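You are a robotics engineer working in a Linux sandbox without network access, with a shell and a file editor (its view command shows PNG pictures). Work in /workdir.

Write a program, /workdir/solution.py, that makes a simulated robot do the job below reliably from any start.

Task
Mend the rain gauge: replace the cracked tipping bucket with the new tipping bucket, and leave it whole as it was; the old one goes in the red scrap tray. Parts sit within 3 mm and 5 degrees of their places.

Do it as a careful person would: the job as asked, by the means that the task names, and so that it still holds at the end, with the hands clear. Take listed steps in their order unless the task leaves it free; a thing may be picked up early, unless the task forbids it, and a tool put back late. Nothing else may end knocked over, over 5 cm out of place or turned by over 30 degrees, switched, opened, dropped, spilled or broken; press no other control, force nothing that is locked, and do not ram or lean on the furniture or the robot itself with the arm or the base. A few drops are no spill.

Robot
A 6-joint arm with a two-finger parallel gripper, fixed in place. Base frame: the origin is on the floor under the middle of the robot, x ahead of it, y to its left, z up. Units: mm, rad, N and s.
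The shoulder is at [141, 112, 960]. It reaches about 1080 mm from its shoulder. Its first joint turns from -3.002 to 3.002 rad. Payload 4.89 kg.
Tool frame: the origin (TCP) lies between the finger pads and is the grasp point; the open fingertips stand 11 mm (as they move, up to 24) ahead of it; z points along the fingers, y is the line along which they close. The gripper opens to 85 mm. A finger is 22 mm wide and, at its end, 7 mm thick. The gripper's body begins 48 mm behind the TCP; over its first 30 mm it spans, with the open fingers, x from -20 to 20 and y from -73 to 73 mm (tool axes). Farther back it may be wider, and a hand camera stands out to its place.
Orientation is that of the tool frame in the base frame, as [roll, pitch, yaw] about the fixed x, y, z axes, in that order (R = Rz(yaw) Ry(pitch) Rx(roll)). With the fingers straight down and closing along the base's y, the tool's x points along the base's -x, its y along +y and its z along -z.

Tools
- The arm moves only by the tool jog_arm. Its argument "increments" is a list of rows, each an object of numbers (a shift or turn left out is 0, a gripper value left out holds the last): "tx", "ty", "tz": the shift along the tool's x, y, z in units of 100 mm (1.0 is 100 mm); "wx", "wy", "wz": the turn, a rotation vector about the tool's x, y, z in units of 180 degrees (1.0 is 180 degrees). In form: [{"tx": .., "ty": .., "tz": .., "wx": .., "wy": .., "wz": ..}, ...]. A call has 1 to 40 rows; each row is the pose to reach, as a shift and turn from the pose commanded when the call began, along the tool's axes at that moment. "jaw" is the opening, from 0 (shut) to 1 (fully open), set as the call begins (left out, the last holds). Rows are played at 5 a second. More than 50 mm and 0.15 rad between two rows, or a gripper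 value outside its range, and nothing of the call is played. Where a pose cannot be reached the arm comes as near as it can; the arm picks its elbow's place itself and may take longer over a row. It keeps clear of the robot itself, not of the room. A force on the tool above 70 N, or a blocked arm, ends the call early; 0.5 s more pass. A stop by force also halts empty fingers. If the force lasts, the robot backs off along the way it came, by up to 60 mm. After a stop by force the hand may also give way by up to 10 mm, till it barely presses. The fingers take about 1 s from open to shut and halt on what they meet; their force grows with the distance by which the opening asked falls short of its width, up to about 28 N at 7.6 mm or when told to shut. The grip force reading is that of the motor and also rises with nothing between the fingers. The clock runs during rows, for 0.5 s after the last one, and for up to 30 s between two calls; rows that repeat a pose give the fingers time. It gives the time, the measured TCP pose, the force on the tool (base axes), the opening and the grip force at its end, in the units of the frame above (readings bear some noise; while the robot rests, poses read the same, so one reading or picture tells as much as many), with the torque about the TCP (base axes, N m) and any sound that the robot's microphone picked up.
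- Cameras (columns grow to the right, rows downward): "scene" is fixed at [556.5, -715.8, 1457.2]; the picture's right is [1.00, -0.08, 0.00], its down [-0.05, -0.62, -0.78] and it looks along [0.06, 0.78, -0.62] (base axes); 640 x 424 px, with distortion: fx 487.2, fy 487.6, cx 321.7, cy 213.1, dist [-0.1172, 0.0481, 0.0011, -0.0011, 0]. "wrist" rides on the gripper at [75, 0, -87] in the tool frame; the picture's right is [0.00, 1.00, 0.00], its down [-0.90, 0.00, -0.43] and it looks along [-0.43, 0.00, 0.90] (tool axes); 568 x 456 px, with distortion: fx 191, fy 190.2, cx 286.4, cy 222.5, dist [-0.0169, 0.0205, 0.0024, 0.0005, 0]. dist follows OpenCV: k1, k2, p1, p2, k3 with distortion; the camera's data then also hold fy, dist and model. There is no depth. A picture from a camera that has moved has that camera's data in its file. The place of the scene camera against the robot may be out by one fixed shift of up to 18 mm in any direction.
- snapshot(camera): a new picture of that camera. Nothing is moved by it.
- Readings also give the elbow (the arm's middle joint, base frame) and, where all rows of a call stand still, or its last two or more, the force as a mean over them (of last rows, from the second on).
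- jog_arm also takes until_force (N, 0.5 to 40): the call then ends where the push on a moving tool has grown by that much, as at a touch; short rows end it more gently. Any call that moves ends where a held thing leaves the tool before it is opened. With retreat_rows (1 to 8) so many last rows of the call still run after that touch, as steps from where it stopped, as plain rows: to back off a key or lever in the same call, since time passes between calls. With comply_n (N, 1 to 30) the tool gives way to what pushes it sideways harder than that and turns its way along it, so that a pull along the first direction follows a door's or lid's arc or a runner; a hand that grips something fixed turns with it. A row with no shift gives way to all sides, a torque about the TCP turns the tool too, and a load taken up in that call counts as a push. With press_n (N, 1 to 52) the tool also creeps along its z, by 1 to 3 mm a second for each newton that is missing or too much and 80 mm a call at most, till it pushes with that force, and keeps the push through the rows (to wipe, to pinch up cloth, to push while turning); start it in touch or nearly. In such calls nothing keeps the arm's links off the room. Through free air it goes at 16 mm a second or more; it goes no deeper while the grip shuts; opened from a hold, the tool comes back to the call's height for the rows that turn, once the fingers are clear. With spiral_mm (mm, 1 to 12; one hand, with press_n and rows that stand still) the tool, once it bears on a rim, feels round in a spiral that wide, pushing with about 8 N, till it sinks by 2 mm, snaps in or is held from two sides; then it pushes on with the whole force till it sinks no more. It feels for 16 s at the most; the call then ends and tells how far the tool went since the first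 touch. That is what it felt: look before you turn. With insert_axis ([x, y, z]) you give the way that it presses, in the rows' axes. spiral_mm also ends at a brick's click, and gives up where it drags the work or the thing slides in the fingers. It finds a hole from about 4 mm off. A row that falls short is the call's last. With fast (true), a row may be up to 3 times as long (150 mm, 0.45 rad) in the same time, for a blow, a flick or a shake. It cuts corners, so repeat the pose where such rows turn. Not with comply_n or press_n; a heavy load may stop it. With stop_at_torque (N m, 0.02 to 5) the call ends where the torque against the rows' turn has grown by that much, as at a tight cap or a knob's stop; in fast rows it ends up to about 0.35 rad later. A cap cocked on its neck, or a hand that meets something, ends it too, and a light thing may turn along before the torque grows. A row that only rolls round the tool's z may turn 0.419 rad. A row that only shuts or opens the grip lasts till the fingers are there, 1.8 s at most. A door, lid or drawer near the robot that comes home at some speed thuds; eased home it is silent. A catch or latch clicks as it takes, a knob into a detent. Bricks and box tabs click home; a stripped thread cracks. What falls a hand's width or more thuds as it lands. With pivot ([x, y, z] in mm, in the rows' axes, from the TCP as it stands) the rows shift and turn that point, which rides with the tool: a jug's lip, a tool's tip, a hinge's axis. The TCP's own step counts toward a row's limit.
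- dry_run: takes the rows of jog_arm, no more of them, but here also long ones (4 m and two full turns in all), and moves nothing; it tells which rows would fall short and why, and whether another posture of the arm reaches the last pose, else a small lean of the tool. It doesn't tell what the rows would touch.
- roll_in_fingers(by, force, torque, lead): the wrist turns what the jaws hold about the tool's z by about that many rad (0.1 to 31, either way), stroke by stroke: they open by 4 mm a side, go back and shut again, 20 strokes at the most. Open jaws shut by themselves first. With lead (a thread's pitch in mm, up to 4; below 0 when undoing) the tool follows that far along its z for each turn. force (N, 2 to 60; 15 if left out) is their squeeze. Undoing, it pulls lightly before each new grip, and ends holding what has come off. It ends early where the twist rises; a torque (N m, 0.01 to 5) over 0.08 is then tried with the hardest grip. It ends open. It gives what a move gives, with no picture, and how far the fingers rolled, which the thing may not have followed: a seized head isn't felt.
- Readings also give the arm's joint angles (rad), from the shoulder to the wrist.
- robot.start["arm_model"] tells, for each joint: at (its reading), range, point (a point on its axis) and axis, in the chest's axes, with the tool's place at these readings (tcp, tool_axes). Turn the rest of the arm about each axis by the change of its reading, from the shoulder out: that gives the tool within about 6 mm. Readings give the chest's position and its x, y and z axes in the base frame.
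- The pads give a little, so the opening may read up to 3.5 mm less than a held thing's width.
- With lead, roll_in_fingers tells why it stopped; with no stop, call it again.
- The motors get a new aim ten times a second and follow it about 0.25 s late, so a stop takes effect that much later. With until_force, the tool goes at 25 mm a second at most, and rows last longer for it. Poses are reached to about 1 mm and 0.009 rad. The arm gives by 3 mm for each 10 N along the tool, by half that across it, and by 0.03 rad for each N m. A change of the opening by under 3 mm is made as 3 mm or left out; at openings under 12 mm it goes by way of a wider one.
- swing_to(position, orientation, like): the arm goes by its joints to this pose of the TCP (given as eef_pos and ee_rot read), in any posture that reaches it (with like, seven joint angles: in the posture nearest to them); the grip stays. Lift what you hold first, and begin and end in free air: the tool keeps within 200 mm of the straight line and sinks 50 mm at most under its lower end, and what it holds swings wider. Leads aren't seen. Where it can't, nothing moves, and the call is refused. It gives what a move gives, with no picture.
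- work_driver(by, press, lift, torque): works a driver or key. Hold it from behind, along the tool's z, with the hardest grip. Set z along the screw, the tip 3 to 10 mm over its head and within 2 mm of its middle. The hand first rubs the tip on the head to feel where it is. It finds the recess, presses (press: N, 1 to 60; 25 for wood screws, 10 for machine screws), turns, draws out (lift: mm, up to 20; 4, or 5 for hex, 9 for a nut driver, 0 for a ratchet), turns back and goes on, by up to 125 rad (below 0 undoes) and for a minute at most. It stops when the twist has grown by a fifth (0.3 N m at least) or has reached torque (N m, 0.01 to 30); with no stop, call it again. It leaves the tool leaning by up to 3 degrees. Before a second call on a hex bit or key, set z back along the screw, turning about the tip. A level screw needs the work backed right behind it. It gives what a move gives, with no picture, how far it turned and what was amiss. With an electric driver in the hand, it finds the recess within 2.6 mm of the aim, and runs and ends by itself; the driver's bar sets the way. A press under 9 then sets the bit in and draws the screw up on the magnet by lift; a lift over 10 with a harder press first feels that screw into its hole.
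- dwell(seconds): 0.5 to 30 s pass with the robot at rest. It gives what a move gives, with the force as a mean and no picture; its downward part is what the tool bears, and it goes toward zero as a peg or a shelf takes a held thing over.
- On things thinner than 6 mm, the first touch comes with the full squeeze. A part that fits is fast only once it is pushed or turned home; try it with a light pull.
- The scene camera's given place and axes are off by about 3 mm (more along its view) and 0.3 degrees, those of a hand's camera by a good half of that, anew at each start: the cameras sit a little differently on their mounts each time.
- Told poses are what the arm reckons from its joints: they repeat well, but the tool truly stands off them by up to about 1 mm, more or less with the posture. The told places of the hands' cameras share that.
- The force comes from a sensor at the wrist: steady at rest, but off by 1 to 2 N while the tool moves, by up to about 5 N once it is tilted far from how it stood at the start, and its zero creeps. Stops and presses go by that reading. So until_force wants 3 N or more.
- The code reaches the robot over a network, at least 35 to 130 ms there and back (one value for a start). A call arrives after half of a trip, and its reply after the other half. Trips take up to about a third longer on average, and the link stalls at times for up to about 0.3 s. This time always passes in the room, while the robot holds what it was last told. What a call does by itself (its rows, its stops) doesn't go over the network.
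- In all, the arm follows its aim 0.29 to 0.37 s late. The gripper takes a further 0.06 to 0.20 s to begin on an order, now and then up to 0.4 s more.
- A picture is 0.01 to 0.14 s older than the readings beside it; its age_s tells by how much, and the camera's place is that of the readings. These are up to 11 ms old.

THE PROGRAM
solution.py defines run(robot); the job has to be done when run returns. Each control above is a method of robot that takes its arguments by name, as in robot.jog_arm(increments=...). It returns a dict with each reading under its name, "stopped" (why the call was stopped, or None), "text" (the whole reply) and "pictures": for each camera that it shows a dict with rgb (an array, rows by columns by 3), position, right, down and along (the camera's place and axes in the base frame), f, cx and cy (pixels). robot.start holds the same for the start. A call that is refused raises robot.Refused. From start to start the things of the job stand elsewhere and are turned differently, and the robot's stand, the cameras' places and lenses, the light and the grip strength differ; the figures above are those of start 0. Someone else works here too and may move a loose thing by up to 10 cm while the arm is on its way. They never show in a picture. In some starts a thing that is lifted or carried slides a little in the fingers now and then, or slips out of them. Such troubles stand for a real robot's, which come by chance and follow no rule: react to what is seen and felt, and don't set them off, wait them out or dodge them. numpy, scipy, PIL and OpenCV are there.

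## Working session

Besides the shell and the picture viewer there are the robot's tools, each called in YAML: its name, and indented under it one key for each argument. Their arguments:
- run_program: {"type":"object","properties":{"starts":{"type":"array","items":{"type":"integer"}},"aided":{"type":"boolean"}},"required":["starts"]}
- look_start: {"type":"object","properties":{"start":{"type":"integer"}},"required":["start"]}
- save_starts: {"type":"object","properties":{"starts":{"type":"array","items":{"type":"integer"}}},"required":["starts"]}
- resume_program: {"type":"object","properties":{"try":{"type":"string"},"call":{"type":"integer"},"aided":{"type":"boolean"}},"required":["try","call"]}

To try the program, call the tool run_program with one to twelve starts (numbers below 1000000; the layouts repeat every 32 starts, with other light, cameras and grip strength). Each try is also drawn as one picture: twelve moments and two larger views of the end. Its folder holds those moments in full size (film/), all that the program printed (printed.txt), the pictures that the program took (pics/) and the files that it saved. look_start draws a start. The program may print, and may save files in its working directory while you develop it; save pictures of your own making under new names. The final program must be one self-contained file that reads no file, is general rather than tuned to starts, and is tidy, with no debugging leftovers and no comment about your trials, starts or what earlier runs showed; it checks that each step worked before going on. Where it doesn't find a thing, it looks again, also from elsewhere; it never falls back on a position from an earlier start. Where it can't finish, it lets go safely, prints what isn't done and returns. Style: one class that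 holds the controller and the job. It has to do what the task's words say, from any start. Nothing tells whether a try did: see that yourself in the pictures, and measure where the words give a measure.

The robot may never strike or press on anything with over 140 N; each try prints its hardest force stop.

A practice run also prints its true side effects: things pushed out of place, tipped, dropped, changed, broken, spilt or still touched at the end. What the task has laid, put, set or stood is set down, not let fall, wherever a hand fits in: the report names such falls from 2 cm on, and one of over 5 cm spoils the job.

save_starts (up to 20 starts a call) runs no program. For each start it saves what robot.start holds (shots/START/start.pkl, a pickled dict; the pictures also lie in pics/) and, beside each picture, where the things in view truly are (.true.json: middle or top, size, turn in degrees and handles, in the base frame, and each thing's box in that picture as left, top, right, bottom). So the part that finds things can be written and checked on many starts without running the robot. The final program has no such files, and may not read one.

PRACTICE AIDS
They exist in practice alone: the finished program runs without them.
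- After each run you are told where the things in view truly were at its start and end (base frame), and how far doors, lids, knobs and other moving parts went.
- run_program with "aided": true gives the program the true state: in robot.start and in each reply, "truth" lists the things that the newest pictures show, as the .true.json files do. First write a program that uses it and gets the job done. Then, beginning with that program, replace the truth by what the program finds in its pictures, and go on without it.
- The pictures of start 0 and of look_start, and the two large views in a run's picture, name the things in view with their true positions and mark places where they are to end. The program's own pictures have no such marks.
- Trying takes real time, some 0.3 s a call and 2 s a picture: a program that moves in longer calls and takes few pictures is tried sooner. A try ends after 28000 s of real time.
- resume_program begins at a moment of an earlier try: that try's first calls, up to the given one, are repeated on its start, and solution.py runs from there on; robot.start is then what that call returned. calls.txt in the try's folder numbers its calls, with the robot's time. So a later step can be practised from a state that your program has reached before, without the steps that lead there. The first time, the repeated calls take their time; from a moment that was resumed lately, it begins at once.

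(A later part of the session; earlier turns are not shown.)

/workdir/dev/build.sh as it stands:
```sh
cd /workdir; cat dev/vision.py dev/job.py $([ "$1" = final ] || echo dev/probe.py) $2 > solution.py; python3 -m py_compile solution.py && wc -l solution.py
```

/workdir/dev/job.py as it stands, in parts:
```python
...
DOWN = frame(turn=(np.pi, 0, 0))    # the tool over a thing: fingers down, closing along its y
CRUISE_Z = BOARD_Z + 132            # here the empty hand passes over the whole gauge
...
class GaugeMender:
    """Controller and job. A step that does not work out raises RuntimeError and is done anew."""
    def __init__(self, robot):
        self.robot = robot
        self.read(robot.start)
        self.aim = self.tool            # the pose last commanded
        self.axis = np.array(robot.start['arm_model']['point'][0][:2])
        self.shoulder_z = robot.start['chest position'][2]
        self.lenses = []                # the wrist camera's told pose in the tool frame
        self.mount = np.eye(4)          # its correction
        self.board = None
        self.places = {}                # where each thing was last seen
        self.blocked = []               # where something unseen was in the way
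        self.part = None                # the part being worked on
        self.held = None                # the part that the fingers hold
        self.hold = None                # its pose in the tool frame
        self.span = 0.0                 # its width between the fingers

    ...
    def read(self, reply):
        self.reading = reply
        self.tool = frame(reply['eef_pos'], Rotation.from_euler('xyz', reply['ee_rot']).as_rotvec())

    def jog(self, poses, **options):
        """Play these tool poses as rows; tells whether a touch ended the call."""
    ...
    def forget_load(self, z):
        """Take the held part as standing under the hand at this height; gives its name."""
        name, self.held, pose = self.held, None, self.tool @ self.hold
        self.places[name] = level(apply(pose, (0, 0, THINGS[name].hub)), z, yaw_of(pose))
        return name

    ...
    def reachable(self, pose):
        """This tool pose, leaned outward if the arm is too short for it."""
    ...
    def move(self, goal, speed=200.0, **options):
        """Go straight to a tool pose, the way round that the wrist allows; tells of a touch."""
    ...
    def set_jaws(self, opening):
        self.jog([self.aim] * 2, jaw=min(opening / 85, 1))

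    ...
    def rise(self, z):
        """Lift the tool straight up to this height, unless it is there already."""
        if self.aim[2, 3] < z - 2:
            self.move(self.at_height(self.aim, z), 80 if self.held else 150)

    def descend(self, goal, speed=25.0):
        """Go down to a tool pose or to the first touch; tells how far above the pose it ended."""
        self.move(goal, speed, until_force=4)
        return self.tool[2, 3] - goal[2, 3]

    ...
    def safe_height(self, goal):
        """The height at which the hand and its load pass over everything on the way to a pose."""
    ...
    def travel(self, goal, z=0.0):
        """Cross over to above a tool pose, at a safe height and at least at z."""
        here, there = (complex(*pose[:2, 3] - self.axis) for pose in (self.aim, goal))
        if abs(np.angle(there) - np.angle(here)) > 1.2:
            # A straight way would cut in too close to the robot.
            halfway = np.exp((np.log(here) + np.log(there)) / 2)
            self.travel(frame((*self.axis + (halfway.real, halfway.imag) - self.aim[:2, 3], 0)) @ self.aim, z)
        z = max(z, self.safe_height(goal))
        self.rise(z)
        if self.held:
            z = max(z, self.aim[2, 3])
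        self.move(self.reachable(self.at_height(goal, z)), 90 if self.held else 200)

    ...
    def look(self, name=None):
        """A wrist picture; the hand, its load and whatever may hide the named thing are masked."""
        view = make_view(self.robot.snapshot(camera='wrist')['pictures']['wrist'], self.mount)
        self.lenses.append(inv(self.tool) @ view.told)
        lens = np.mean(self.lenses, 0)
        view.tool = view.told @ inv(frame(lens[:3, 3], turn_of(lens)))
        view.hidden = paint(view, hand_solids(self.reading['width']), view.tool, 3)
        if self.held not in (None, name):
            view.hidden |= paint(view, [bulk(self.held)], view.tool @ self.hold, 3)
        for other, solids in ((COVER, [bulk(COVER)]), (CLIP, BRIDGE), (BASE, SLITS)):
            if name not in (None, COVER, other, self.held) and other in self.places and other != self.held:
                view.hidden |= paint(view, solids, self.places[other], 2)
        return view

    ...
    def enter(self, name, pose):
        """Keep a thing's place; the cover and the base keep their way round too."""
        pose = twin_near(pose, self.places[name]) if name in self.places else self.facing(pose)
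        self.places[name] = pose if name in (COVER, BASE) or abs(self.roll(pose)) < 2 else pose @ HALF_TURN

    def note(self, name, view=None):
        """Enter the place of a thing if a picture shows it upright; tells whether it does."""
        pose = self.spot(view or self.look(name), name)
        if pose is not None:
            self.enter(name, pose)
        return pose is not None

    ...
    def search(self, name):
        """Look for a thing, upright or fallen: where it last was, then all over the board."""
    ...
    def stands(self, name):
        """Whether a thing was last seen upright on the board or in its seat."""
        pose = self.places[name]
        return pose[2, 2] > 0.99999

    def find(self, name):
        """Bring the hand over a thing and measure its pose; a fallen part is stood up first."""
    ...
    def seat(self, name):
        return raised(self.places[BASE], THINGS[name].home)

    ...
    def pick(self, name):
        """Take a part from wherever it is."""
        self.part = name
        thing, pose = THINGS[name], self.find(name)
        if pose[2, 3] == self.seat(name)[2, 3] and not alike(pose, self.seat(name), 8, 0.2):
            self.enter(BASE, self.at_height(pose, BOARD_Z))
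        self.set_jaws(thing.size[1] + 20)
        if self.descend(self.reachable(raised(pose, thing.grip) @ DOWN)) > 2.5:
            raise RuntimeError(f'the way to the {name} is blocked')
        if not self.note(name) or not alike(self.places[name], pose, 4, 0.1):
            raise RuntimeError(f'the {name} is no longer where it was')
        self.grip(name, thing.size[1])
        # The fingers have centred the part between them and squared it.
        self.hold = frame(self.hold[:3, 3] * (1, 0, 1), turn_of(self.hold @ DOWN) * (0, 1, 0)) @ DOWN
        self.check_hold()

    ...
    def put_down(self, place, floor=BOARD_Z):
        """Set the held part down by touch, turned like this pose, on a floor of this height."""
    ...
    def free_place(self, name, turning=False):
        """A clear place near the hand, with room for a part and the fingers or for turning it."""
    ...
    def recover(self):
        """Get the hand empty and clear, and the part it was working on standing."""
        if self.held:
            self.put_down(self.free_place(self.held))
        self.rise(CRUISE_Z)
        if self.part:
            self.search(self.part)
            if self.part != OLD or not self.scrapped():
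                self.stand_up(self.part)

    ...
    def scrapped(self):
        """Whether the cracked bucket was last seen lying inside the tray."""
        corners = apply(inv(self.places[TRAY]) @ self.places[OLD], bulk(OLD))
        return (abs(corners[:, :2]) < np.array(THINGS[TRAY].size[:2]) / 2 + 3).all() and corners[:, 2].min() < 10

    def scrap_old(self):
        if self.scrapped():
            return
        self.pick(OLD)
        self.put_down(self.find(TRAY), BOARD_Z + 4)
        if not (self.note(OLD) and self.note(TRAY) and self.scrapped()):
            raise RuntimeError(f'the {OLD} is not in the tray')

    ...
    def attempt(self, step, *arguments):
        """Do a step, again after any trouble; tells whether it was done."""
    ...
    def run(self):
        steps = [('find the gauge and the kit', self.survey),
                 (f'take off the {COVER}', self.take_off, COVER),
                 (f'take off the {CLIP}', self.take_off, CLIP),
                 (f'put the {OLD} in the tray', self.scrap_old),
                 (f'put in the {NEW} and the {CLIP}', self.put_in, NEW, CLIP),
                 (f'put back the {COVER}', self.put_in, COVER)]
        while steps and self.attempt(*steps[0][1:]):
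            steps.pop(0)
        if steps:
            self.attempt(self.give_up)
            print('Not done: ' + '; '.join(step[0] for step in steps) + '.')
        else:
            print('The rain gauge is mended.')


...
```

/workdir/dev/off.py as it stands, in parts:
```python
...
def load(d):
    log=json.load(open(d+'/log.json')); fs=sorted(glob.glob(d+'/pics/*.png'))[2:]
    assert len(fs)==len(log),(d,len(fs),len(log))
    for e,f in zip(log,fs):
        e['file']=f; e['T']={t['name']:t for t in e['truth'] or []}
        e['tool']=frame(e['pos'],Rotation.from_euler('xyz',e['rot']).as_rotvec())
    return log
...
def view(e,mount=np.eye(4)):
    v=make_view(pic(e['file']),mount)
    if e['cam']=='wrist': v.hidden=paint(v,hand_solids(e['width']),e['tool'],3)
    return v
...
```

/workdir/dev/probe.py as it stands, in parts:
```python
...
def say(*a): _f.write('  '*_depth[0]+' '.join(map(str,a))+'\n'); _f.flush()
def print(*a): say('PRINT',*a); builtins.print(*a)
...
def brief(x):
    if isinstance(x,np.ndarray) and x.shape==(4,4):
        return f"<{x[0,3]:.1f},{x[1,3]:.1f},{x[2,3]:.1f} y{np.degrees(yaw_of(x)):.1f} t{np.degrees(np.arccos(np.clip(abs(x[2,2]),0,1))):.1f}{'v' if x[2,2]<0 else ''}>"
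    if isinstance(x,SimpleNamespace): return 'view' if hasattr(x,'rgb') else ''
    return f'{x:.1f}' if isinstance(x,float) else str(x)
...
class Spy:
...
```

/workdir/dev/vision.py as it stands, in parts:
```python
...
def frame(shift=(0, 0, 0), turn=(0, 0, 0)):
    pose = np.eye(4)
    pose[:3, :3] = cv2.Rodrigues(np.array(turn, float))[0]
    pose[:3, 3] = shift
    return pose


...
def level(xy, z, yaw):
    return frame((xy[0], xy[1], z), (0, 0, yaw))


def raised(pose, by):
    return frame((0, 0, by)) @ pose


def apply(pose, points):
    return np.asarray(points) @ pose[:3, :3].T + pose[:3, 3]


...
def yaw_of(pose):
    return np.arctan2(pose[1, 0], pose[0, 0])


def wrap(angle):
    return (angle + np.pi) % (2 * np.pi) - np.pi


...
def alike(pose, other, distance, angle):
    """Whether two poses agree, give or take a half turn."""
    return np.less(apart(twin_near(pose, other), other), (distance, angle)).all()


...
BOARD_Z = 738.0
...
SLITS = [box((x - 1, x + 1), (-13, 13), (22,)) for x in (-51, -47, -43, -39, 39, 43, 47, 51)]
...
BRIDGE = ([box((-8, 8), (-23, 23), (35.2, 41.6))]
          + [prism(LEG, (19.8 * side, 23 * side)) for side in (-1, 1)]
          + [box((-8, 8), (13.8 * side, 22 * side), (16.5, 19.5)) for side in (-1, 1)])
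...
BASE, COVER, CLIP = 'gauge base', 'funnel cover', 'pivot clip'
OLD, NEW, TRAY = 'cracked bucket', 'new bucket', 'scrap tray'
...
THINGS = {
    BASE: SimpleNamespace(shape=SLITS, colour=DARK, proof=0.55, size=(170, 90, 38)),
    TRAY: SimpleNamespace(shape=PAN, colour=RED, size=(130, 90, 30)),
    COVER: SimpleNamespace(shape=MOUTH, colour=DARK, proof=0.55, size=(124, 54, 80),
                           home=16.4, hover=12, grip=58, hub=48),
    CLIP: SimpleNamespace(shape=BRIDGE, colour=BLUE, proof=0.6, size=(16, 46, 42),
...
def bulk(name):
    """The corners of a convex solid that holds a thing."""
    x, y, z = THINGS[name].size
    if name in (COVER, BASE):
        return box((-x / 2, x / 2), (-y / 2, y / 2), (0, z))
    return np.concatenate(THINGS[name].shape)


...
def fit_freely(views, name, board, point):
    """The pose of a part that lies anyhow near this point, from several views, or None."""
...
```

```bash
cd /workdir && python3 - <<'E'
p='dev/job.py'; s=open(p).read()
def rep(a,b):
    global s
    assert s.count(a)==1,a
    s=s.replace(a,b)
rep("""        for other, solids in ((COVER, [bulk(COVER)]), (CLIP, BRIDGE), (BASE, SLITS)):
            if name not in""","""        for other, solids in ((COVER, [bulk(COVER)]), (CLIP, BRIDGE), (BASE, SLITS if name == NEW else [])):
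            if name not in""")
rep("""        if pose[2, 3] == self.seat(name)[2, 3] and not alike(pose, self.seat(name), 8, 0.2):
            self.enter(BASE""","""        if name == COVER and abs(pose - self.seat(name))[2, 3] < 0.1 and not alike(pose, self.seat(name), 4, 0.1):
            self.enter(BASE""")
rep('''        """Whether a thing was last seen upright on the board or in its seat."""
        pose = self.places[name]
        return pose[2, 2] > 0.99999
''','''        """Whether a thing was last seen upright."""
        return self.places[name][2, 2] > 0.99999
''')
rep("""        corners = apply(inv(self.places[TRAY]) @ self.places[OLD], bulk(OLD))
        return (abs(corners[:, :2]) < np.array(THINGS[TRAY].size[:2]) / 2 + 3).all() and corners[:, 2].min() < 10
""","""        corners = apply(inv(self.places[TRAY]) @ self.places[OLD], bulk(OLD))
        return (abs(corners.mean(0)[:2]) < np.array(THINGS[TRAY].size[:2]) / 2 - 8).all() and corners[:, 2].min() < 10
""")
rep("""        if self.scrapped():
            return
        self.pick(OLD)
        self.put_down(self.find(TRAY), BOARD_Z + 4)
        if not (self.note(OLD) and self.note(TRAY) and self.scrapped()):
""","""        if not self.scrapped():
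            self.pick(OLD)
            self.put_down(self.find(TRAY), BOARD_Z + 4)
            if not self.note(OLD):
                self.search(OLD)
        self.find(TRAY)
        if not self.scrapped():
""")
rep("""            self.put_down(self.free_place(self.held))
        self.rise(CRUISE_Z)
""","""            self.put_down(self.free_place(self.held))
        self.set_jaws(max(self.reading['width'], self.span + 10))
        self.rise(CRUISE_Z)
""")
rep("""        self.part = None
        if self.held:
            self.descend(""","""        if self.held:
            self.descend(""")
rep("""            self.attempt(self.give_up)
""","""            self.part = None
            if not self.attempt(self.recover):
                self.attempt(self.give_up)
""")
open(p,'w').write(s)
E
cat > dev/drop.py <<'E'


# ---- recovery test: let one part fall on purpose
import zlib
_travel=GaugeMender.travel
_plan={}
def _setup(robot):
    rng=np.random.default_rng(zlib.crc32(robot.start['pictures']['wrist']['rgb'].tobytes())+SALT)
    _plan.update(rng=rng,which=CASES[rng.integers(len(CASES))],picks=0,done=False)
_pick=GaugeMender.pick
def pick(s,name):
    _pick(s,name); _plan['picks']+=1
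    if _plan['done'] or _plan['picks']!=_plan['which']: return
    _plan['done']=True; rng=_plan['rng']
    goal=(s.free_place(name) if _plan['picks']<3 else s.places[TRAY] if name==OLD else s.seat(name))@inv(s.hold)
    near=rng.random()<NEAR
    f=rng.uniform(0,1); d=norm(goal[:2,3]-s.aim[:2,3])
    if near: f=rng.uniform(0,min(1,45/d)); f=f if _plan['picks']<4 and not (name==OLD and rng.random()<.5) else 1-f
    z=s.safe_height(goal); s.rise(z)
    A=s.aim; yaw=yaw_of(A)+f*wrap(yaw_of(goal)-yaw_of(A))
    P=level(A[:2,3]+f*(goal[:2,3]-A[:2,3]),z+3,yaw)@DOWN
    tilt=rng.uniform(-1,1)*TILT[name]
    s.move(s.reachable(P@frame(turn=(0,tilt,0))),90)
    say('DROP',_plan['picks'],name,f'f={f:.2f} tilt={tilt:.2f}',brief(s.tool),'rel base',(inv(s.places[BASE])@s.tool)[:3,3])
    builtins.print('DROP',_plan['picks'],name,(inv(s.places[BASE])@s.tool)[:3,3].round())
    s.forget_load(BOARD_Z); s.set_jaws(s.span+(16 if name in (OLD,NEW) else 8)); s.jog([s.aim]*3); s.move(raised(s.aim,25),60)
    raise RuntimeError('test drop')
GaugeMender.pick=pick
def run(robot):
    _setup(robot); GaugeMender(Spy(robot)).run()
E
cat > /tmp/cfg.py <<'E'
SALT=0; CASES=[2,2,5,5,3,4,4,1,6]; NEAR=0.5; TILT={CLIP:0.5,OLD:0.5,NEW:0.5,COVER:0.1}
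E
sh dev/build.sh dev "dev/drop.py /tmp/cfg.py"
cat > /tmp/a.py <<'E'
from off import *
L=load('runs/017_start39'); M=frame([-1.41,0.2,-2.11],np.array([0.72,-0.72,-1.54])/1e3); board=level((400,816),738,np.radians(-91))
es=[e for e in L[10:22] if 'pivot clip' in e['T']]
print(len(es),es[0]['T']['pivot clip'])
vs=[view(e,M) for e in es]
for k in range(0,6,3):
    t=time.time(); P=fit_freely(vs[k:k+3],CLIP,board,np.array([317,645,750.])); print(time.time()-t); print(P, None if P is None else apply(P,(0,0,21)))
E
PYTHONPATH=$PYTHONPATH:dev python3 /tmp/a.py
```

```text
1119 solution.py
12 {'name': 'pivot clip', 'centre': [355.0, 790.0, 796.0], 'size': [16.0, 46.0, 42.0], 'yaw': -79.0, 'tilt': 0, 'foot_top_z': [775.0, 817.0]}
0.4001939296722412
None None
5.792147159576416
[[ -0.03   1.    -0.09 319.  ]
 [  0.01   0.09   1.   625.08]
 [  1.     0.03  -0.01 748.37]
 [  0.     0.     0.     1.  ]] [317.02 645.98 748.08]
```

run_program:
  starts: [44,45,46,47,48,49,50,51,52,53,54,55]
  aided: true

```text
start 44: the program ran to its end; ended at 732 s after 314 calls; force stops 0; side effects: none; picture: runs/019_start44/film.png
truly, at the start (base frame, mm): rain gauge base middle [627.0, -470.0, 757.0], turned -179.0 degrees; new tipping bucket middle [487.0, -456.0, 749.0], turned -122.0 degrees; funnel cover middle [627.0, -470.0, 794.0], turned -179.0 degrees; scrap top [514.0, -618.0, 742.0], turned -22.0 degrees
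truly, at the end (base frame, mm): rain gauge base middle [627.0, -470.0, 757.0], turned -179.0 degrees; new tipping bucket middle [487.0, -456.0, 749.0], turned -122.0 degrees; pivot clip middle [330.0, -658.0, 759.0], turned 146.0 degrees; funnel cover middle [344.0, -479.0, 778.0], turned 91.0 degrees; cracked tipping bucket middle [747.0, -657.0, 749.0], turned -177.0 degrees; scrap top [516.0, -619.0, 742.0], turned -21.0 degrees; grey kit board middle [675.0, -548.0, 734.0], turned -180.0 degrees; leaflet middle [644.0, -866.0, 863.0], turned 174.0 degrees; red scrap tray middle [516.0, -619.0, 753.0], turned -21.0 degrees
truly, parts that move: logger switch slides from 0 (shut) to 22 (open) mm: 0 at the start, 0 to 0 on the way, 0 at the end
DROP 2 pivot clip [187. 122.  99.]
Trouble: test drop.
Trouble: a place is out of reach.
Trouble: a place is out of reach.
Trouble: a place is out of reach.
Trouble: a place is out of reach.
Trouble: a place is out of reach.
Trouble: the fingers missed the cracked bucket.
Trouble: a pose is out of reach.
Not done: put the cracked bucket in the tray; put in the new bucket and the pivot clip; put back the funnel cover.

start 45: the program ran to its end; ended at 634 s after 322 calls; force stops 0; side effects: none; picture: runs/019_start45/film.png
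truly, at the start (base frame, mm): rain gauge base middle [739.0, -413.0, 757.0], turned 170.0 degrees; new tipping bucket middle [499.0, -355.0, 749.0], turned 85.0 degrees; funnel cover middle [739.0, -413.0, 794.0], turned 170.0 degrees; scrap top [560.0, -511.0, 742.0], turned -3.0 degrees; red scrap tray middle [560.0, -511.0, 753.0], turned -3.0 degrees; blue plug middle [250.0, -524.0, 736.0], turned -90.0 degrees; red plug middle [222.0, -563.0, 736.0], turned -90.0 degrees; yellow plug middle [250.0, -602.0, 736.0], turned -90.0 degrees; green plug middle [220.0, -641.0, 735.0], turned -90.0 degrees; grey kit board middle [725.0, -448.0, 734.0], turned 180.0 degrees
truly, at the end (base frame, mm): rain gauge base middle [739.0, -413.0, 757.0], turned 170.0 degrees; new tipping bucket middle [499.0, -355.0, 749.0], turned 85.0 degrees; pivot clip middle [739.0, -413.0, 781.0], turned 170.0 degrees; funnel cover middle [734.0, -490.0, 770.0], turned 176.0 degrees; cracked tipping bucket middle [739.0, -413.0, 779.0], turned 170.0 degrees; scrap top [560.0, -511.0, 742.0], turned -3.0 degrees; red scrap tray middle [560.0, -511.0, 753.0], turned -3.0 degrees; blue plug middle [250.0, -524.0, 736.0], turned -90.0 degrees; grey kit board middle [725.0, -448.0, 734.0], turned 180.0 degrees; yellow plug middle [250.0, -602.0, 736.0], turned -90.0 degrees; red plug middle [222.0, -563.0, 736.0], turned -90.0 degrees; green plug middle [220.0, -641.0, 735.0], turned -90.0 degrees; leaflet middle [668.0, -759.0, 863.0], turned 175.0 degrees
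DROP 1 funnel cover [ -3.  44. 136.]
Trouble: test drop.
Trouble: the funnel cover is nowhere to be seen.
Trouble: the funnel cover is nowhere to be seen.
Trouble: the funnel cover is nowhere to be seen.
Trouble: the funnel cover is nowhere to be seen.
Trouble: the funnel cover is nowhere to be seen.
Trouble: the funnel cover is nowhere to be seen.
Not done: take off the funnel cover; take off the pivot clip; put the cracked bucket in the tray; put in the new bucket and the pivot clip; put back the funnel cover.

start 46: the program ran to its end; ended at 563 s after 266 calls; force stops 0; side effects: none; picture: runs/019_start46/film.png
truly, at the start (base frame, mm): rain gauge base middle [491.0, 747.0, 757.0], turned -76.0 degrees; new tipping bucket middle [320.0, 646.0, 749.0], turned -89.0 degrees; funnel cover middle [491.0, 747.0, 794.0], turned -76.0 degrees; scrap top [488.0, 515.0, 742.0], turned -90.0 degrees
truly, at the end (base frame, mm): rain gauge base middle [491.0, 747.0, 757.0], turned -76.0 degrees; funnel cover middle [491.0, 747.0, 794.0], turned -76.0 degrees; cracked tipping bucket middle [480.0, 488.0, 766.0], turned -101.0 degrees; scrap top [488.0, 515.0, 742.0], turned -90.0 degrees; grey kit board middle [398.0, 775.0, 734.0], turned -90.0 degrees; leaflet middle [716.0, 739.0, 863.0], turned -87.0 degrees; red scrap tray middle [488.0, 515.0, 753.0], turned -90.0 degrees
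Trouble: a place is out of reach.
DROP 4 cracked bucket [245. -71.  90.]
Trouble: test drop.
The rain gauge is mended.

start 47: the program ran to its end; ended at 293 s after 120 calls; force stops 0; side effects: none; picture: runs/019_start47/film.png
truly, at the start (base frame, mm): rain gauge base middle [755.0, -567.0, 757.0], turned -134.0 degrees; new tipping bucket middle [599.0, -463.0, 749.0], turned -74.0 degrees; funnel cover middle [755.0, -567.0, 794.0], turned -134.0 degrees; scrap top [504.0, -586.0, 742.0], turned 180.0 degrees
truly, at the end (base frame, mm): rain gauge base middle [755.0, -567.0, 757.0], turned -134.0 degrees; new tipping bucket middle [599.0, -463.0, 749.0], turned -74.0 degrees; pivot clip middle [746.0, -426.0, 746.0], turned 44.0 degrees; funnel cover middle [445.0, -426.0, 778.0], turned 1.0 degrees; cracked tipping bucket middle [754.0, -568.0, 779.0], turned -134.0 degrees; scrap top [504.0, -586.0, 742.0], turned 180.0 degrees; grey kit board middle [764.0, -496.0, 734.0], turned 180.0 degrees; red scrap tray middle [504.0, -586.0, 753.0], turned 180.0 degrees; leaflet middle [682.0, -804.0, 863.0], turned 178.0 degrees
DROP 2 pivot clip [19. 37. 99.]
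Trouble: test drop.
Trouble: a pose is out of reach.
Trouble: stopped in row 1: the held thing left the tool; the commanded pose is now the measured one.
Trouble: the fingers missed the pivot clip.
Trouble: a pose is out of reach.
Trouble: a pose is out of reach.
Trouble: a pose is out of reach.
Not done: take off the pivot clip; put the cracked bucket in the tray; put in the new bucket and the pivot clip; put back the funnel cover.

start 48: the program ran to its end; ended at 1702 s after 728 calls; force stops 0; side effects: none; picture: runs/019_start48/film.png
truly, at the start (base frame, mm): rain gauge base middle [457.0, 783.0, 757.0], turned -122.0 degrees; new tipping bucket middle [317.0, 565.0, 749.0], turned 98.0 degrees; funnel cover middle [457.0, 783.0, 794.0], turned -122.0 degrees; scrap top [488.0, 565.0, 742.0], turned -90.0 degrees
truly, at the end (base frame, mm): rain gauge base middle [457.0, 783.0, 757.0], turned -122.0 degrees; new tipping bucket middle [317.0, 565.0, 749.0], turned 98.0 degrees; pivot clip middle [288.0, 673.0, 759.0], turned -77.0 degrees; funnel cover middle [302.0, 823.0, 778.0], turned -115.0 degrees; cracked tipping bucket middle [378.0, 628.0, 749.0], turned -46.0 degrees; scrap top [488.0, 565.0, 742.0], turned -90.0 degrees; red scrap tray middle [488.0, 565.0, 753.0], turned -90.0 degrees; grey kit board middle [398.0, 825.0, 734.0], turned -90.0 degrees; blue plug middle [474.0, 350.0, 736.0], turned 0.0 degrees; red plug middle [513.0, 322.0, 736.0], turned 0.0 degrees; leaflet middle [720.0, 843.0, 863.0], turned -90.0 degrees
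DROP 1 funnel cover [ 10. -30. 135.]
Trouble: test drop.
Trouble: a place is out of reach.
Trouble: the cracked bucket cannot be stood up.
Trouble: a place is out of reach.
Trouble: a place is out of reach.
Trouble: the cracked bucket cannot be stood up.
Trouble: the cracked bucket cannot be stood up.
Trouble: the cracked bucket cannot be stood up.
Not done: put the cracked bucket in the tray; put in the new bucket and the pivot clip; put back the funnel cover.

start 49: the program ran to its end; ended at 1847 s after 769 calls; force stops 0; side effects: none; picture: runs/019_start49/film.png
truly, at the start (base frame, mm): rain gauge base middle [319.0, 737.0, 757.0], turned -64.0 degrees; new tipping bucket middle [476.0, 696.0, 749.0], turned 84.0 degrees; funnel cover middle [319.0, 737.0, 794.0], turned -64.0 degrees; scrap top [321.0, 536.0, 742.0], turned 141.0 degrees; blue plug middle [474.0, 250.0, 736.0], turned 0.0 degrees; red plug middle [513.0, 222.0, 736.0], turned 0.0 degrees; yellow plug middle [552.0, 250.0, 736.0], turned 0.0 degrees; green plug middle [591.0, 220.0, 735.0], turned 0.0 degrees; logger switch middle [677.0, -10.0, 815.0], slid to 0.0 (shut 0.0, open 22.0)
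truly, at the end (base frame, mm): rain gauge base middle [319.0, 737.0, 757.0], turned -64.0 degrees; new tipping bucket middle [476.0, 696.0, 749.0], turned 84.0 degrees; pivot clip middle [499.0, 579.0, 759.0], turned -79.0 degrees; funnel cover middle [499.0, 429.0, 778.0], turned -94.0 degrees; cracked tipping bucket middle [334.0, 385.0, 749.0], turned 151.0 degrees; scrap top [321.0, 536.0, 742.0], turned 141.0 degrees; red scrap tray middle [321.0, 536.0, 753.0], turned 141.0 degrees; blue plug middle [474.0, 250.0, 736.0], turned 0.0 degrees; yellow plug middle [552.0, 250.0, 736.0], turned 0.0 degrees; green plug middle [591.0, 220.0, 735.0], turned 0.0 degrees; grey kit board middle [395.0, 715.0, 734.0], turned -91.0 degrees
truly, parts that move: logger switch slides from 0 (shut) to 22 (open) mm: 0 at the start, 0 to 0 on the way, 0 at the end
Trouble: a place is out of reach.
Trouble: the cracked bucket cannot be stood up.
Trouble: a place is out of reach.
Trouble: the cracked bucket slipped out of the fingers.
Trouble: the cracked bucket cannot be stood up.
Trouble: the cracked bucket cannot be stood up.
Trouble: the cracked bucket cannot be stood up.
Not done: put the cracked bucket in the tray; put in the new bucket and the pivot clip; put back the funnel cover.

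start 50: the program ran to its end; ended at 460 s after 232 calls; force stops 0; side effects: none; picture: runs/019_start50/film.png
truly, at the start (base frame, mm): rain gauge base middle [318.0, 799.0, 757.0], turned -123.0 degrees; new tipping bucket middle [486.0, 774.0, 749.0], turned 116.0 degrees; funnel cover middle [318.0, 799.0, 794.0], turned -123.0 degrees; scrap top [339.0, 616.0, 742.0], turned 158.0 degrees; red scrap tray middle [339.0, 616.0, 753.0], turned 158.0 degrees
truly, at the end (base frame, mm): rain gauge base middle [318.0, 799.0, 757.0], turned -123.0 degrees; funnel cover middle [318.0, 799.0, 794.0], turned -122.0 degrees; cracked tipping bucket middle [347.0, 628.0, 753.0], turned 153.0 degrees; scrap top [339.0, 616.0, 742.0], turned 158.0 degrees; grey kit board middle [398.0, 825.0, 734.0], turned -90.0 degrees; red scrap tray middle [339.0, 616.0, 753.0], turned 158.0 degrees; leaflet middle [719.0, 813.0, 863.0], turned -95.0 degrees
Trouble: a place is out of reach.
Trouble: a place is out of reach.
DROP 5 cracked bucket [132. 111.  93.]
Trouble: test drop.
The rain gauge is mended.

start 51: the program ran to its end; ended at 123 s after 22 calls; force stops 0; side effects: none; picture: runs/019_start51/film.png
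truly, at the start (base frame, mm): rain gauge base middle [470.0, 799.0, 757.0], turned -131.0 degrees; new tipping bucket middle [468.0, 628.0, 749.0], turned 150.0 degrees; funnel cover middle [470.0, 799.0, 794.0], turned -131.0 degrees; scrap top [424.0, 460.0, 742.0], turned -107.0 degrees
truly, at the end (base frame, mm): rain gauge base middle [470.0, 799.0, 757.0], turned -131.0 degrees; new tipping bucket middle [468.0, 628.0, 749.0], turned 150.0 degrees; funnel cover middle [470.0, 799.0, 794.0], turned -131.0 degrees; scrap top [424.0, 460.0, 742.0], turned -107.0 degrees; grey kit board middle [398.0, 725.0, 734.0], turned -90.0 degrees; leaflet middle [714.0, 702.0, 863.0], turned -90.0 degrees; red scrap tray middle [424.0, 460.0, 753.0], turned -107.0 degrees
Trouble: a pose is out of reach.
Trouble: a pose is out of reach.
Trouble: a pose is out of reach.
Trouble: a pose is out of reach.
Trouble: a pose is out of reach.
Trouble: a pose is out of reach.
Trouble: a pose is out of reach.
Not done: find the gauge and the kit; take off the funnel cover; take off the pivot clip; put the cracked bucket in the tray; put in the new bucket and the pivot clip; put back the funnel cover.

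start 52: the program ran to its end; ended at 408 s after 212 calls; force stops 0; side effects: none; picture: runs/019_start52/film.png
truly, at the start (base frame, mm): rain gauge base middle [810.0, -397.0, 757.0], turned 162.0 degrees; new tipping bucket middle [572.0, -342.0, 749.0], turned 96.0 degrees; funnel cover middle [810.0, -397.0, 794.0], turned 162.0 degrees; scrap top [712.0, -553.0, 742.0], turned 109.0 degrees
truly, at the end (base frame, mm): rain gauge base middle [810.0, -397.0, 757.0], turned 162.0 degrees; funnel cover middle [810.0, -397.0, 794.0], turned 162.0 degrees; cracked tipping bucket middle [701.0, -537.0, 753.0], turned 107.0 degrees; scrap top [712.0, -553.0, 742.0], turned 109.0 degrees; grey kit board middle [801.0, -454.0, 734.0], turned 179.0 degrees; red scrap tray middle [712.0, -553.0, 753.0], turned 109.0 degrees; leaflet middle [793.0, -758.0, 863.0], turned -180.0 degrees
Trouble: a place is out of reach.
Trouble: the cracked bucket slipped out of the fingers.
DROP 4 cracked bucket [ 64. 162. 129.]
Trouble: test drop.
The rain gauge is mended.

start 53: the program ran to its end; ended at 793 s after 371 calls; force stops 0; side effects: none; picture: runs/019_start53/film.png
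truly, at the start (base frame, mm): rain gauge base middle [360.0, 825.0, 757.0], turned -44.0 degrees; new tipping bucket middle [263.0, 611.0, 749.0], turned -105.0 degrees; funnel cover middle [360.0, 825.0, 794.0], turned -44.0 degrees; scrap top [384.0, 521.0, 742.0], turned 28.0 degrees
truly, at the end (base frame, mm): rain gauge base middle [360.0, 825.0, 757.0], turned -44.0 degrees; funnel cover middle [360.0, 825.0, 794.0], turned -44.0 degrees; cracked tipping bucket middle [389.0, 501.0, 753.0], turned -160.0 degrees; grey kit board middle [394.0, 772.0, 734.0], turned -90.0 degrees; red scrap tray middle [384.0, 521.0, 753.0], turned 28.0 degrees; leaflet middle [721.0, 763.0, 863.0], turned -95.0 degrees
truly, parts that move: logger switch slides from 0 (shut) to 22 (open) mm: 0 at the start, 0 to 0 on the way, 0 at the end
Trouble: a place is out of reach.
Trouble: the fingers missed the cracked bucket.
Trouble: something is in the way of the cracked bucket.
Trouble: the cracked bucket cannot be stood up.
DROP 4 cracked bucket [ 243. -223.   79.]
Trouble: test drop.
The rain gauge is mended.

start 54: the program ran to its end; ended at 123 s after 56 calls; force stops 0; side effects: rg bucket on the floor; picture: runs/019_start54/film.png
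truly, at the start (base frame, mm): rain gauge base middle [305.0, 656.0, 757.0], turned -103.0 degrees; new tipping bucket middle [253.0, 451.0, 749.0], turned -146.0 degrees; funnel cover middle [305.0, 656.0, 794.0], turned -103.0 degrees; scrap top [505.0, 600.0, 742.0], turned -62.0 degrees; blue plug middle [474.0, 200.0, 736.0], turned 0.0 degrees; red plug middle [513.0, 172.0, 736.0], turned 0.0 degrees; yellow plug middle [552.0, 200.0, 736.0], turned 0.0 degrees; green plug middle [591.0, 170.0, 735.0], turned 0.0 degrees
truly, at the end (base frame, mm): rain gauge base middle [290.0, 614.0, 757.0], turned -110.0 degrees; new tipping bucket middle [294.0, 835.0, 11.0], turned -148.0 degrees; funnel cover middle [286.0, 656.0, 802.0], turned -86.0 degrees; cracked tipping bucket middle [289.0, 613.0, 779.0], turned -110.0 degrees; scrap top [553.0, 724.0, 742.0], turned -108.0 degrees; grey kit board middle [398.0, 675.0, 734.0], turned -90.0 degrees; red scrap tray middle [553.0, 724.0, 753.0], turned -108.0 degrees; leaflet middle [713.0, 690.0, 863.0], turned -88.0 degrees
Trouble: something is in the way of the funnel cover.
Trouble: something is in the way of the funnel cover.
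Trouble: something is in the way of the funnel cover.
Trouble: something is in the way of the funnel cover.
Trouble: something is in the way of the funnel cover.
Trouble: something is in the way of the funnel cover.
Trouble: something is in the way of the funnel cover.
Trouble: something is in the way of the funnel cover.
Trouble: something is in the way of the funnel cover.
Trouble: something is in the way of the funnel cover.
Trouble: something is in the way of the funnel cover.
Trouble: something is in the way of the funnel cover.
Trouble: something is in the way of the funnel cover.
Trouble: something is in the way of the funnel cover.
Not done: take off the funnel cover; take off the pivot clip; put the cracked bucket in the tray; put in the new bucket and the pivot clip; put back the funnel cover.

start 55: the program ran to its end; ended at 272 s after 131 calls; force stops 0; side effects: rg worn is still touched; picture: runs/019_start55/film.png
truly, at the start (base frame, mm): rain gauge base middle [705.0, -494.0, 757.0], turned 153.0 degrees; new tipping bucket middle [522.0, -344.0, 749.0], turned 138.0 degrees; funnel cover middle [705.0, -494.0, 794.0], turned 153.0 degrees; scrap top [465.0, -538.0, 742.0], turned 180.0 degrees; red plug middle [222.0, -563.0, 736.0], turned -90.0 degrees; blue plug middle [250.0, -524.0, 736.0], turned -90.0 degrees; yellow plug middle [250.0, -602.0, 736.0], turned -90.0 degrees; logger switch middle [-10.0, -727.0, 815.0], slid to 0.0 (shut 0.0, open 22.0); green plug middle [220.0, -641.0, 735.0], turned -90.0 degrees
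truly, at the end (base frame, mm): rain gauge base middle [704.0, -494.0, 757.0], turned 153.0 degrees; new tipping bucket middle [522.0, -344.0, 749.0], turned 138.0 degrees; pivot clip middle [653.0, -329.0, 759.0], turned 108.0 degrees; funnel cover middle [819.0, -373.0, 778.0], turned 153.0 degrees; cracked tipping bucket middle [392.0, -429.0, 787.0], turned -48.0 degrees; scrap top [465.0, -538.0, 742.0], turned 180.0 degrees; red scrap tray middle [465.0, -538.0, 753.0], turned 180.0 degrees; blue plug middle [250.0, -524.0, 736.0], turned -90.0 degrees; red plug middle [222.0, -563.0, 736.0], turned -90.0 degrees; yellow plug middle [250.0, -602.0, 736.0], turned -90.0 degrees; green plug middle [220.0, -641.0, 735.0], turned -90.0 degrees; grey kit board middle [725.0, -448.0, 734.0], turned -180.0 degrees
truly, parts that move: logger switch slides from 0 (shut) to 22 (open) mm: 0 at the start, 0 to 0 on the way, 0 at the end
Trouble: a place is out of reach.
DROP 4 cracked bucket [239. 125.  79.]
Trouble: test drop.
Trouble: something is in the way of the cracked bucket.
Trouble: a pose is out of reach.
Trouble: a pose is out of reach.
Trouble: a pose is out of reach.
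Trouble: a pose is out of reach.
Trouble: a pose is out of reach.
Trouble: a pose is out of reach.
Trouble: a pose is out of reach.
Trouble: a pose is out of reach.
Trouble: a pose is out of reach.
Trouble: a pose is out of reach.
Trouble: a pose is out of reach.
Trouble: stopped in row 11: the arm was blocked (forearm on something outside); the commanded pose is now the measured one.
Trouble: a pose is out of reach.
Trouble: a pose is out of reach.
Trouble: a pose is out of reach.
Trouble: a pose is out of reach.
Trouble: a pose is out of reach.
Trouble: a pose is out of reach.
Not done: put the cracked bucket in the tray; put in the new bucket and the pivot clip; put back the funnel cover.
```

```bash
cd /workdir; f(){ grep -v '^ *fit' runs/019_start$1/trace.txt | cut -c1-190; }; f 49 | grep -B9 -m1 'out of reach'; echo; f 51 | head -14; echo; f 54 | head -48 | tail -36
```

```text
  find scrap tray
    #65 t=146.6 <318.8,737.3,821.9 y-64.1 t0.1v> e=[-0.12 -0.2   0.12] F=[-0.1, 0.2, -0.8] w=24.1 g=41.7  
    #66 t=152.7 <321.9,536.3,821.8 y144.1 t0.1v> e=[ 0.3  -0.31  0.02] F=[0.1, 0.7, -0.5] w=24.1 g=41.2  
    #67 pic 19
    SPOT scrap tray <306.4,546.8,738.0 y138.0 t0.0> TRUE [321.0, 536.0, 753.0] z[738.0, 768.0] y141.0 t0
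    #68 t=154.3 <307.0,546.8,821.4 y138.3 t0.1v> e=[ 0.58  0.04 -0.39] F=[0.5, 0.2, -0.3] w=24.1 g=41.6  
    #69 pic 20
    SPOT scrap tray None TRUE [321.0, 536.0, 753.0] z[738.0, 768.0] y141.0 t0
    search scrap tray
PRINT Trouble: a place is out of reach.

survey
  #1 t=17.7 <390.0,657.9,1019.6 y-116.6 t0.1v> e=[ 0.18 -0.12 -0.4 ] F=[-0.8, 0.5, -0.8] w=85.0 g=0.0  
  #2 pic 0
  SPOT funnel cover <469.4,798.1,754.4 y-131.3 t0.0> TRUE [470.0, 799.0, 794.0] z[754.0, 834.0] y-131.0 t0
  calibrate view
    #3 t=22.2 <468.9,798.4,880.2 y-41.5 t0.2v> e=[-0.47  0.29  0.2 ] F=[-0.2, 0.1, 0.0] w=85.0 g=0.1  
    #4 pic 1
    #5 t=26.5 <469.7,798.0,879.8 y-131.2 t0.2v> e=[ 0.33 -0.11 -0.2 ] F=[-0.6, 0.1, -0.3] w=85.0 g=0.1  
    #6 pic 2
    #7 t=30.6 <470.2,799.0,822.5 y-131.2 t0.2v> e=[0.18 0.13 0.1 ] F=[-0.6, 0.5, 0.0] w=85.0 g=0.1  
    GAP 0.1
    #8 pic 3
  MOUNT [ 0.63 -0.03 -3.86] [ 0.6  -2.45 -0.23] <470.0,798.7,754.4 y-131.2 t0.0> TRUE [470.0, 799.0, 794.0] z[754.0, 834.0] y-131.0 t0 board <401.4,722.1,738.0 y90.0 t0.0>
  SPOT scrap tray None TRUE [424.0, 460.0, 753.0] z[738.0, 768.0] y-107.0 t0

  MOUNT [-1.19 -0.32 -3.63] [2.19 0.36 1.48] <305.1,656.6,754.4 y-103.1 t0.0> TRUE [305.0, 656.0, 794.0] z[754.0, 834.0] y-103.0 t0 board <400.1,677.4,738.0 y90.0 t0.0>
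  SPOT scrap tray None TRUE [505.0, 600.0, 753.0] z[738.0, 768.0] y-62.0 t0
  search scrap tray
    #9 t=32.8 <304.7,656.5,950.5 y-103.1 t0.1v> e=[-0.4  -0.13  0.5 ] F=[0.1, -0.3, -0.7] w=85.3 g=0.1  
    #10 t=33.8 <304.7,656.6,950.4 y-103.1 t0.1v> e=[-0.4  -0.03  0.4 ] F=[0.2, -0.3, -0.6] w=85.3 g=0.1  
    #11 t=34.9 <304.7,656.6,950.4 y-103.1 t0.1v> e=[-0.4  -0.03  0.4 ] F=[-0.1, 0.2, -0.6] w=85.3 g=0.1  
    #12 pic 4
    SPOT scrap tray <507.1,602.2,738.0 y120.0 t0.0> TRUE [505.0, 600.0, 753.0] z[738.0, 768.0] y-62.0 t0
  SPOT new bucket <253.0,452.2,738.0 y33.2 t0.0> TRUE [253.0, 451.0, 749.0] z[738.0, 761.0] y-146.0 t0
take_off funnel cover
  pick funnel cover
    find funnel cover
      #13 t=36.8 <305.1,656.9,870.2 y-103.1 t0.1v> e=[0.01 0.3  0.2 ] F=[-0.1, 0.2, 0.1] w=85.3 g=0.1  
      #14 pic 5
      SPOT funnel cover <305.3,656.7,754.4 y-103.1 t0.0> TRUE [305.0, 656.0, 794.0] z[754.0, 834.0] y-103.0 t0
    #15 t=38.6 <305.0,656.9,869.3 y-103.1 t0.1v> e=[-0.09  0.21 -0.76] F=[0.2, 0.2, -0.4] w=74.4 g=0.1  
    #16 t=42.5 <305.5,656.7,812.3 y-103.1 t0.1v> e=[ 0.24  0.   -0.1 ] F=[-0.3, 0.6, 0.1] w=74.4 g=0.0  
    GAP -0.1
    #17 pic 6
    SPOT funnel cover <305.2,657.0,754.4 y-103.0 t0.0> TRUE [305.0, 656.0, 794.0] z[754.0, 834.0] y-103.0 t0
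    grip funnel cover 54
      #18 t=44.7 <305.2,656.8,812.6 y-103.1 t0.2v> e=[-0.13  0.1   0.23] F=[-0.4, 0.5, 0.3] w=54.1 g=41.8  
      #19 t=46.5 <305.2,656.6,826.3 y-103.1 t0.2v> e=[-0.13 -0.1  -0.07] F=[0.0, -0.5, -1.4] w=54.1 g=41.4  ['heard: pop']
    #20 pic 7
    HOLD funnel cover [-0.26 -0.04 58.72] [ 0.   -0.07 -0.05] <305.1,657.0,767.6 y-103.0 t0.3> TRUE [305.0, 656.0, 808.0] z[768.0, 848.0] y-103.0 t0
  put_down <400.1,422.4,738.0 y-118.1 t0.0>
    #21 t=48.4 <305.2,656.7,870.3 y-103.1 t0.2v> e=[-0.13  0.   -0.1 ] F=[-0.4, 0.1, -1.1] w=54.1 g=42.0  
    #22 t=52.8 <398.9,424.8,871.7 y-117.4 t1.6v> e=[-1.08  2.5   1.3 ] F=[-3.8, 6.7, 1.1] w=54.1 g=42.5  
    #23 t=53.8 <399.1,424.6,871.2 y-117.3 t1.7v> e=[-0.88  2.3  58.48] F=[-0.5, -0.1, -1.1] w=54.1 g=42.0 STOP 
    GAP 58.5 foot [202.91 143.33  58.11]
PRINT Trouble: something is in the way of the funnel cover.
recover
  put_down <475.1,377.4,738.0 y-118.1 t0.0>
    #24 t=56.3 <474.2,379.6,870.6 y-116.8 t2.5v> e=[-0.78  2.3  -0.63] F=[-5.7, 3.8, 0.1] w=54.1 g=41.7  
    #25 t=57.4 <474.2,379.5,870.1 y-116.9 t2.8v> e=[-0.78  2.2  57.38] F=[-2.7, 2.3, -0.4] w=54.1 g=42.2 STOP 
    GAP 57.4 foot [229.21 225.68  57.05]
```

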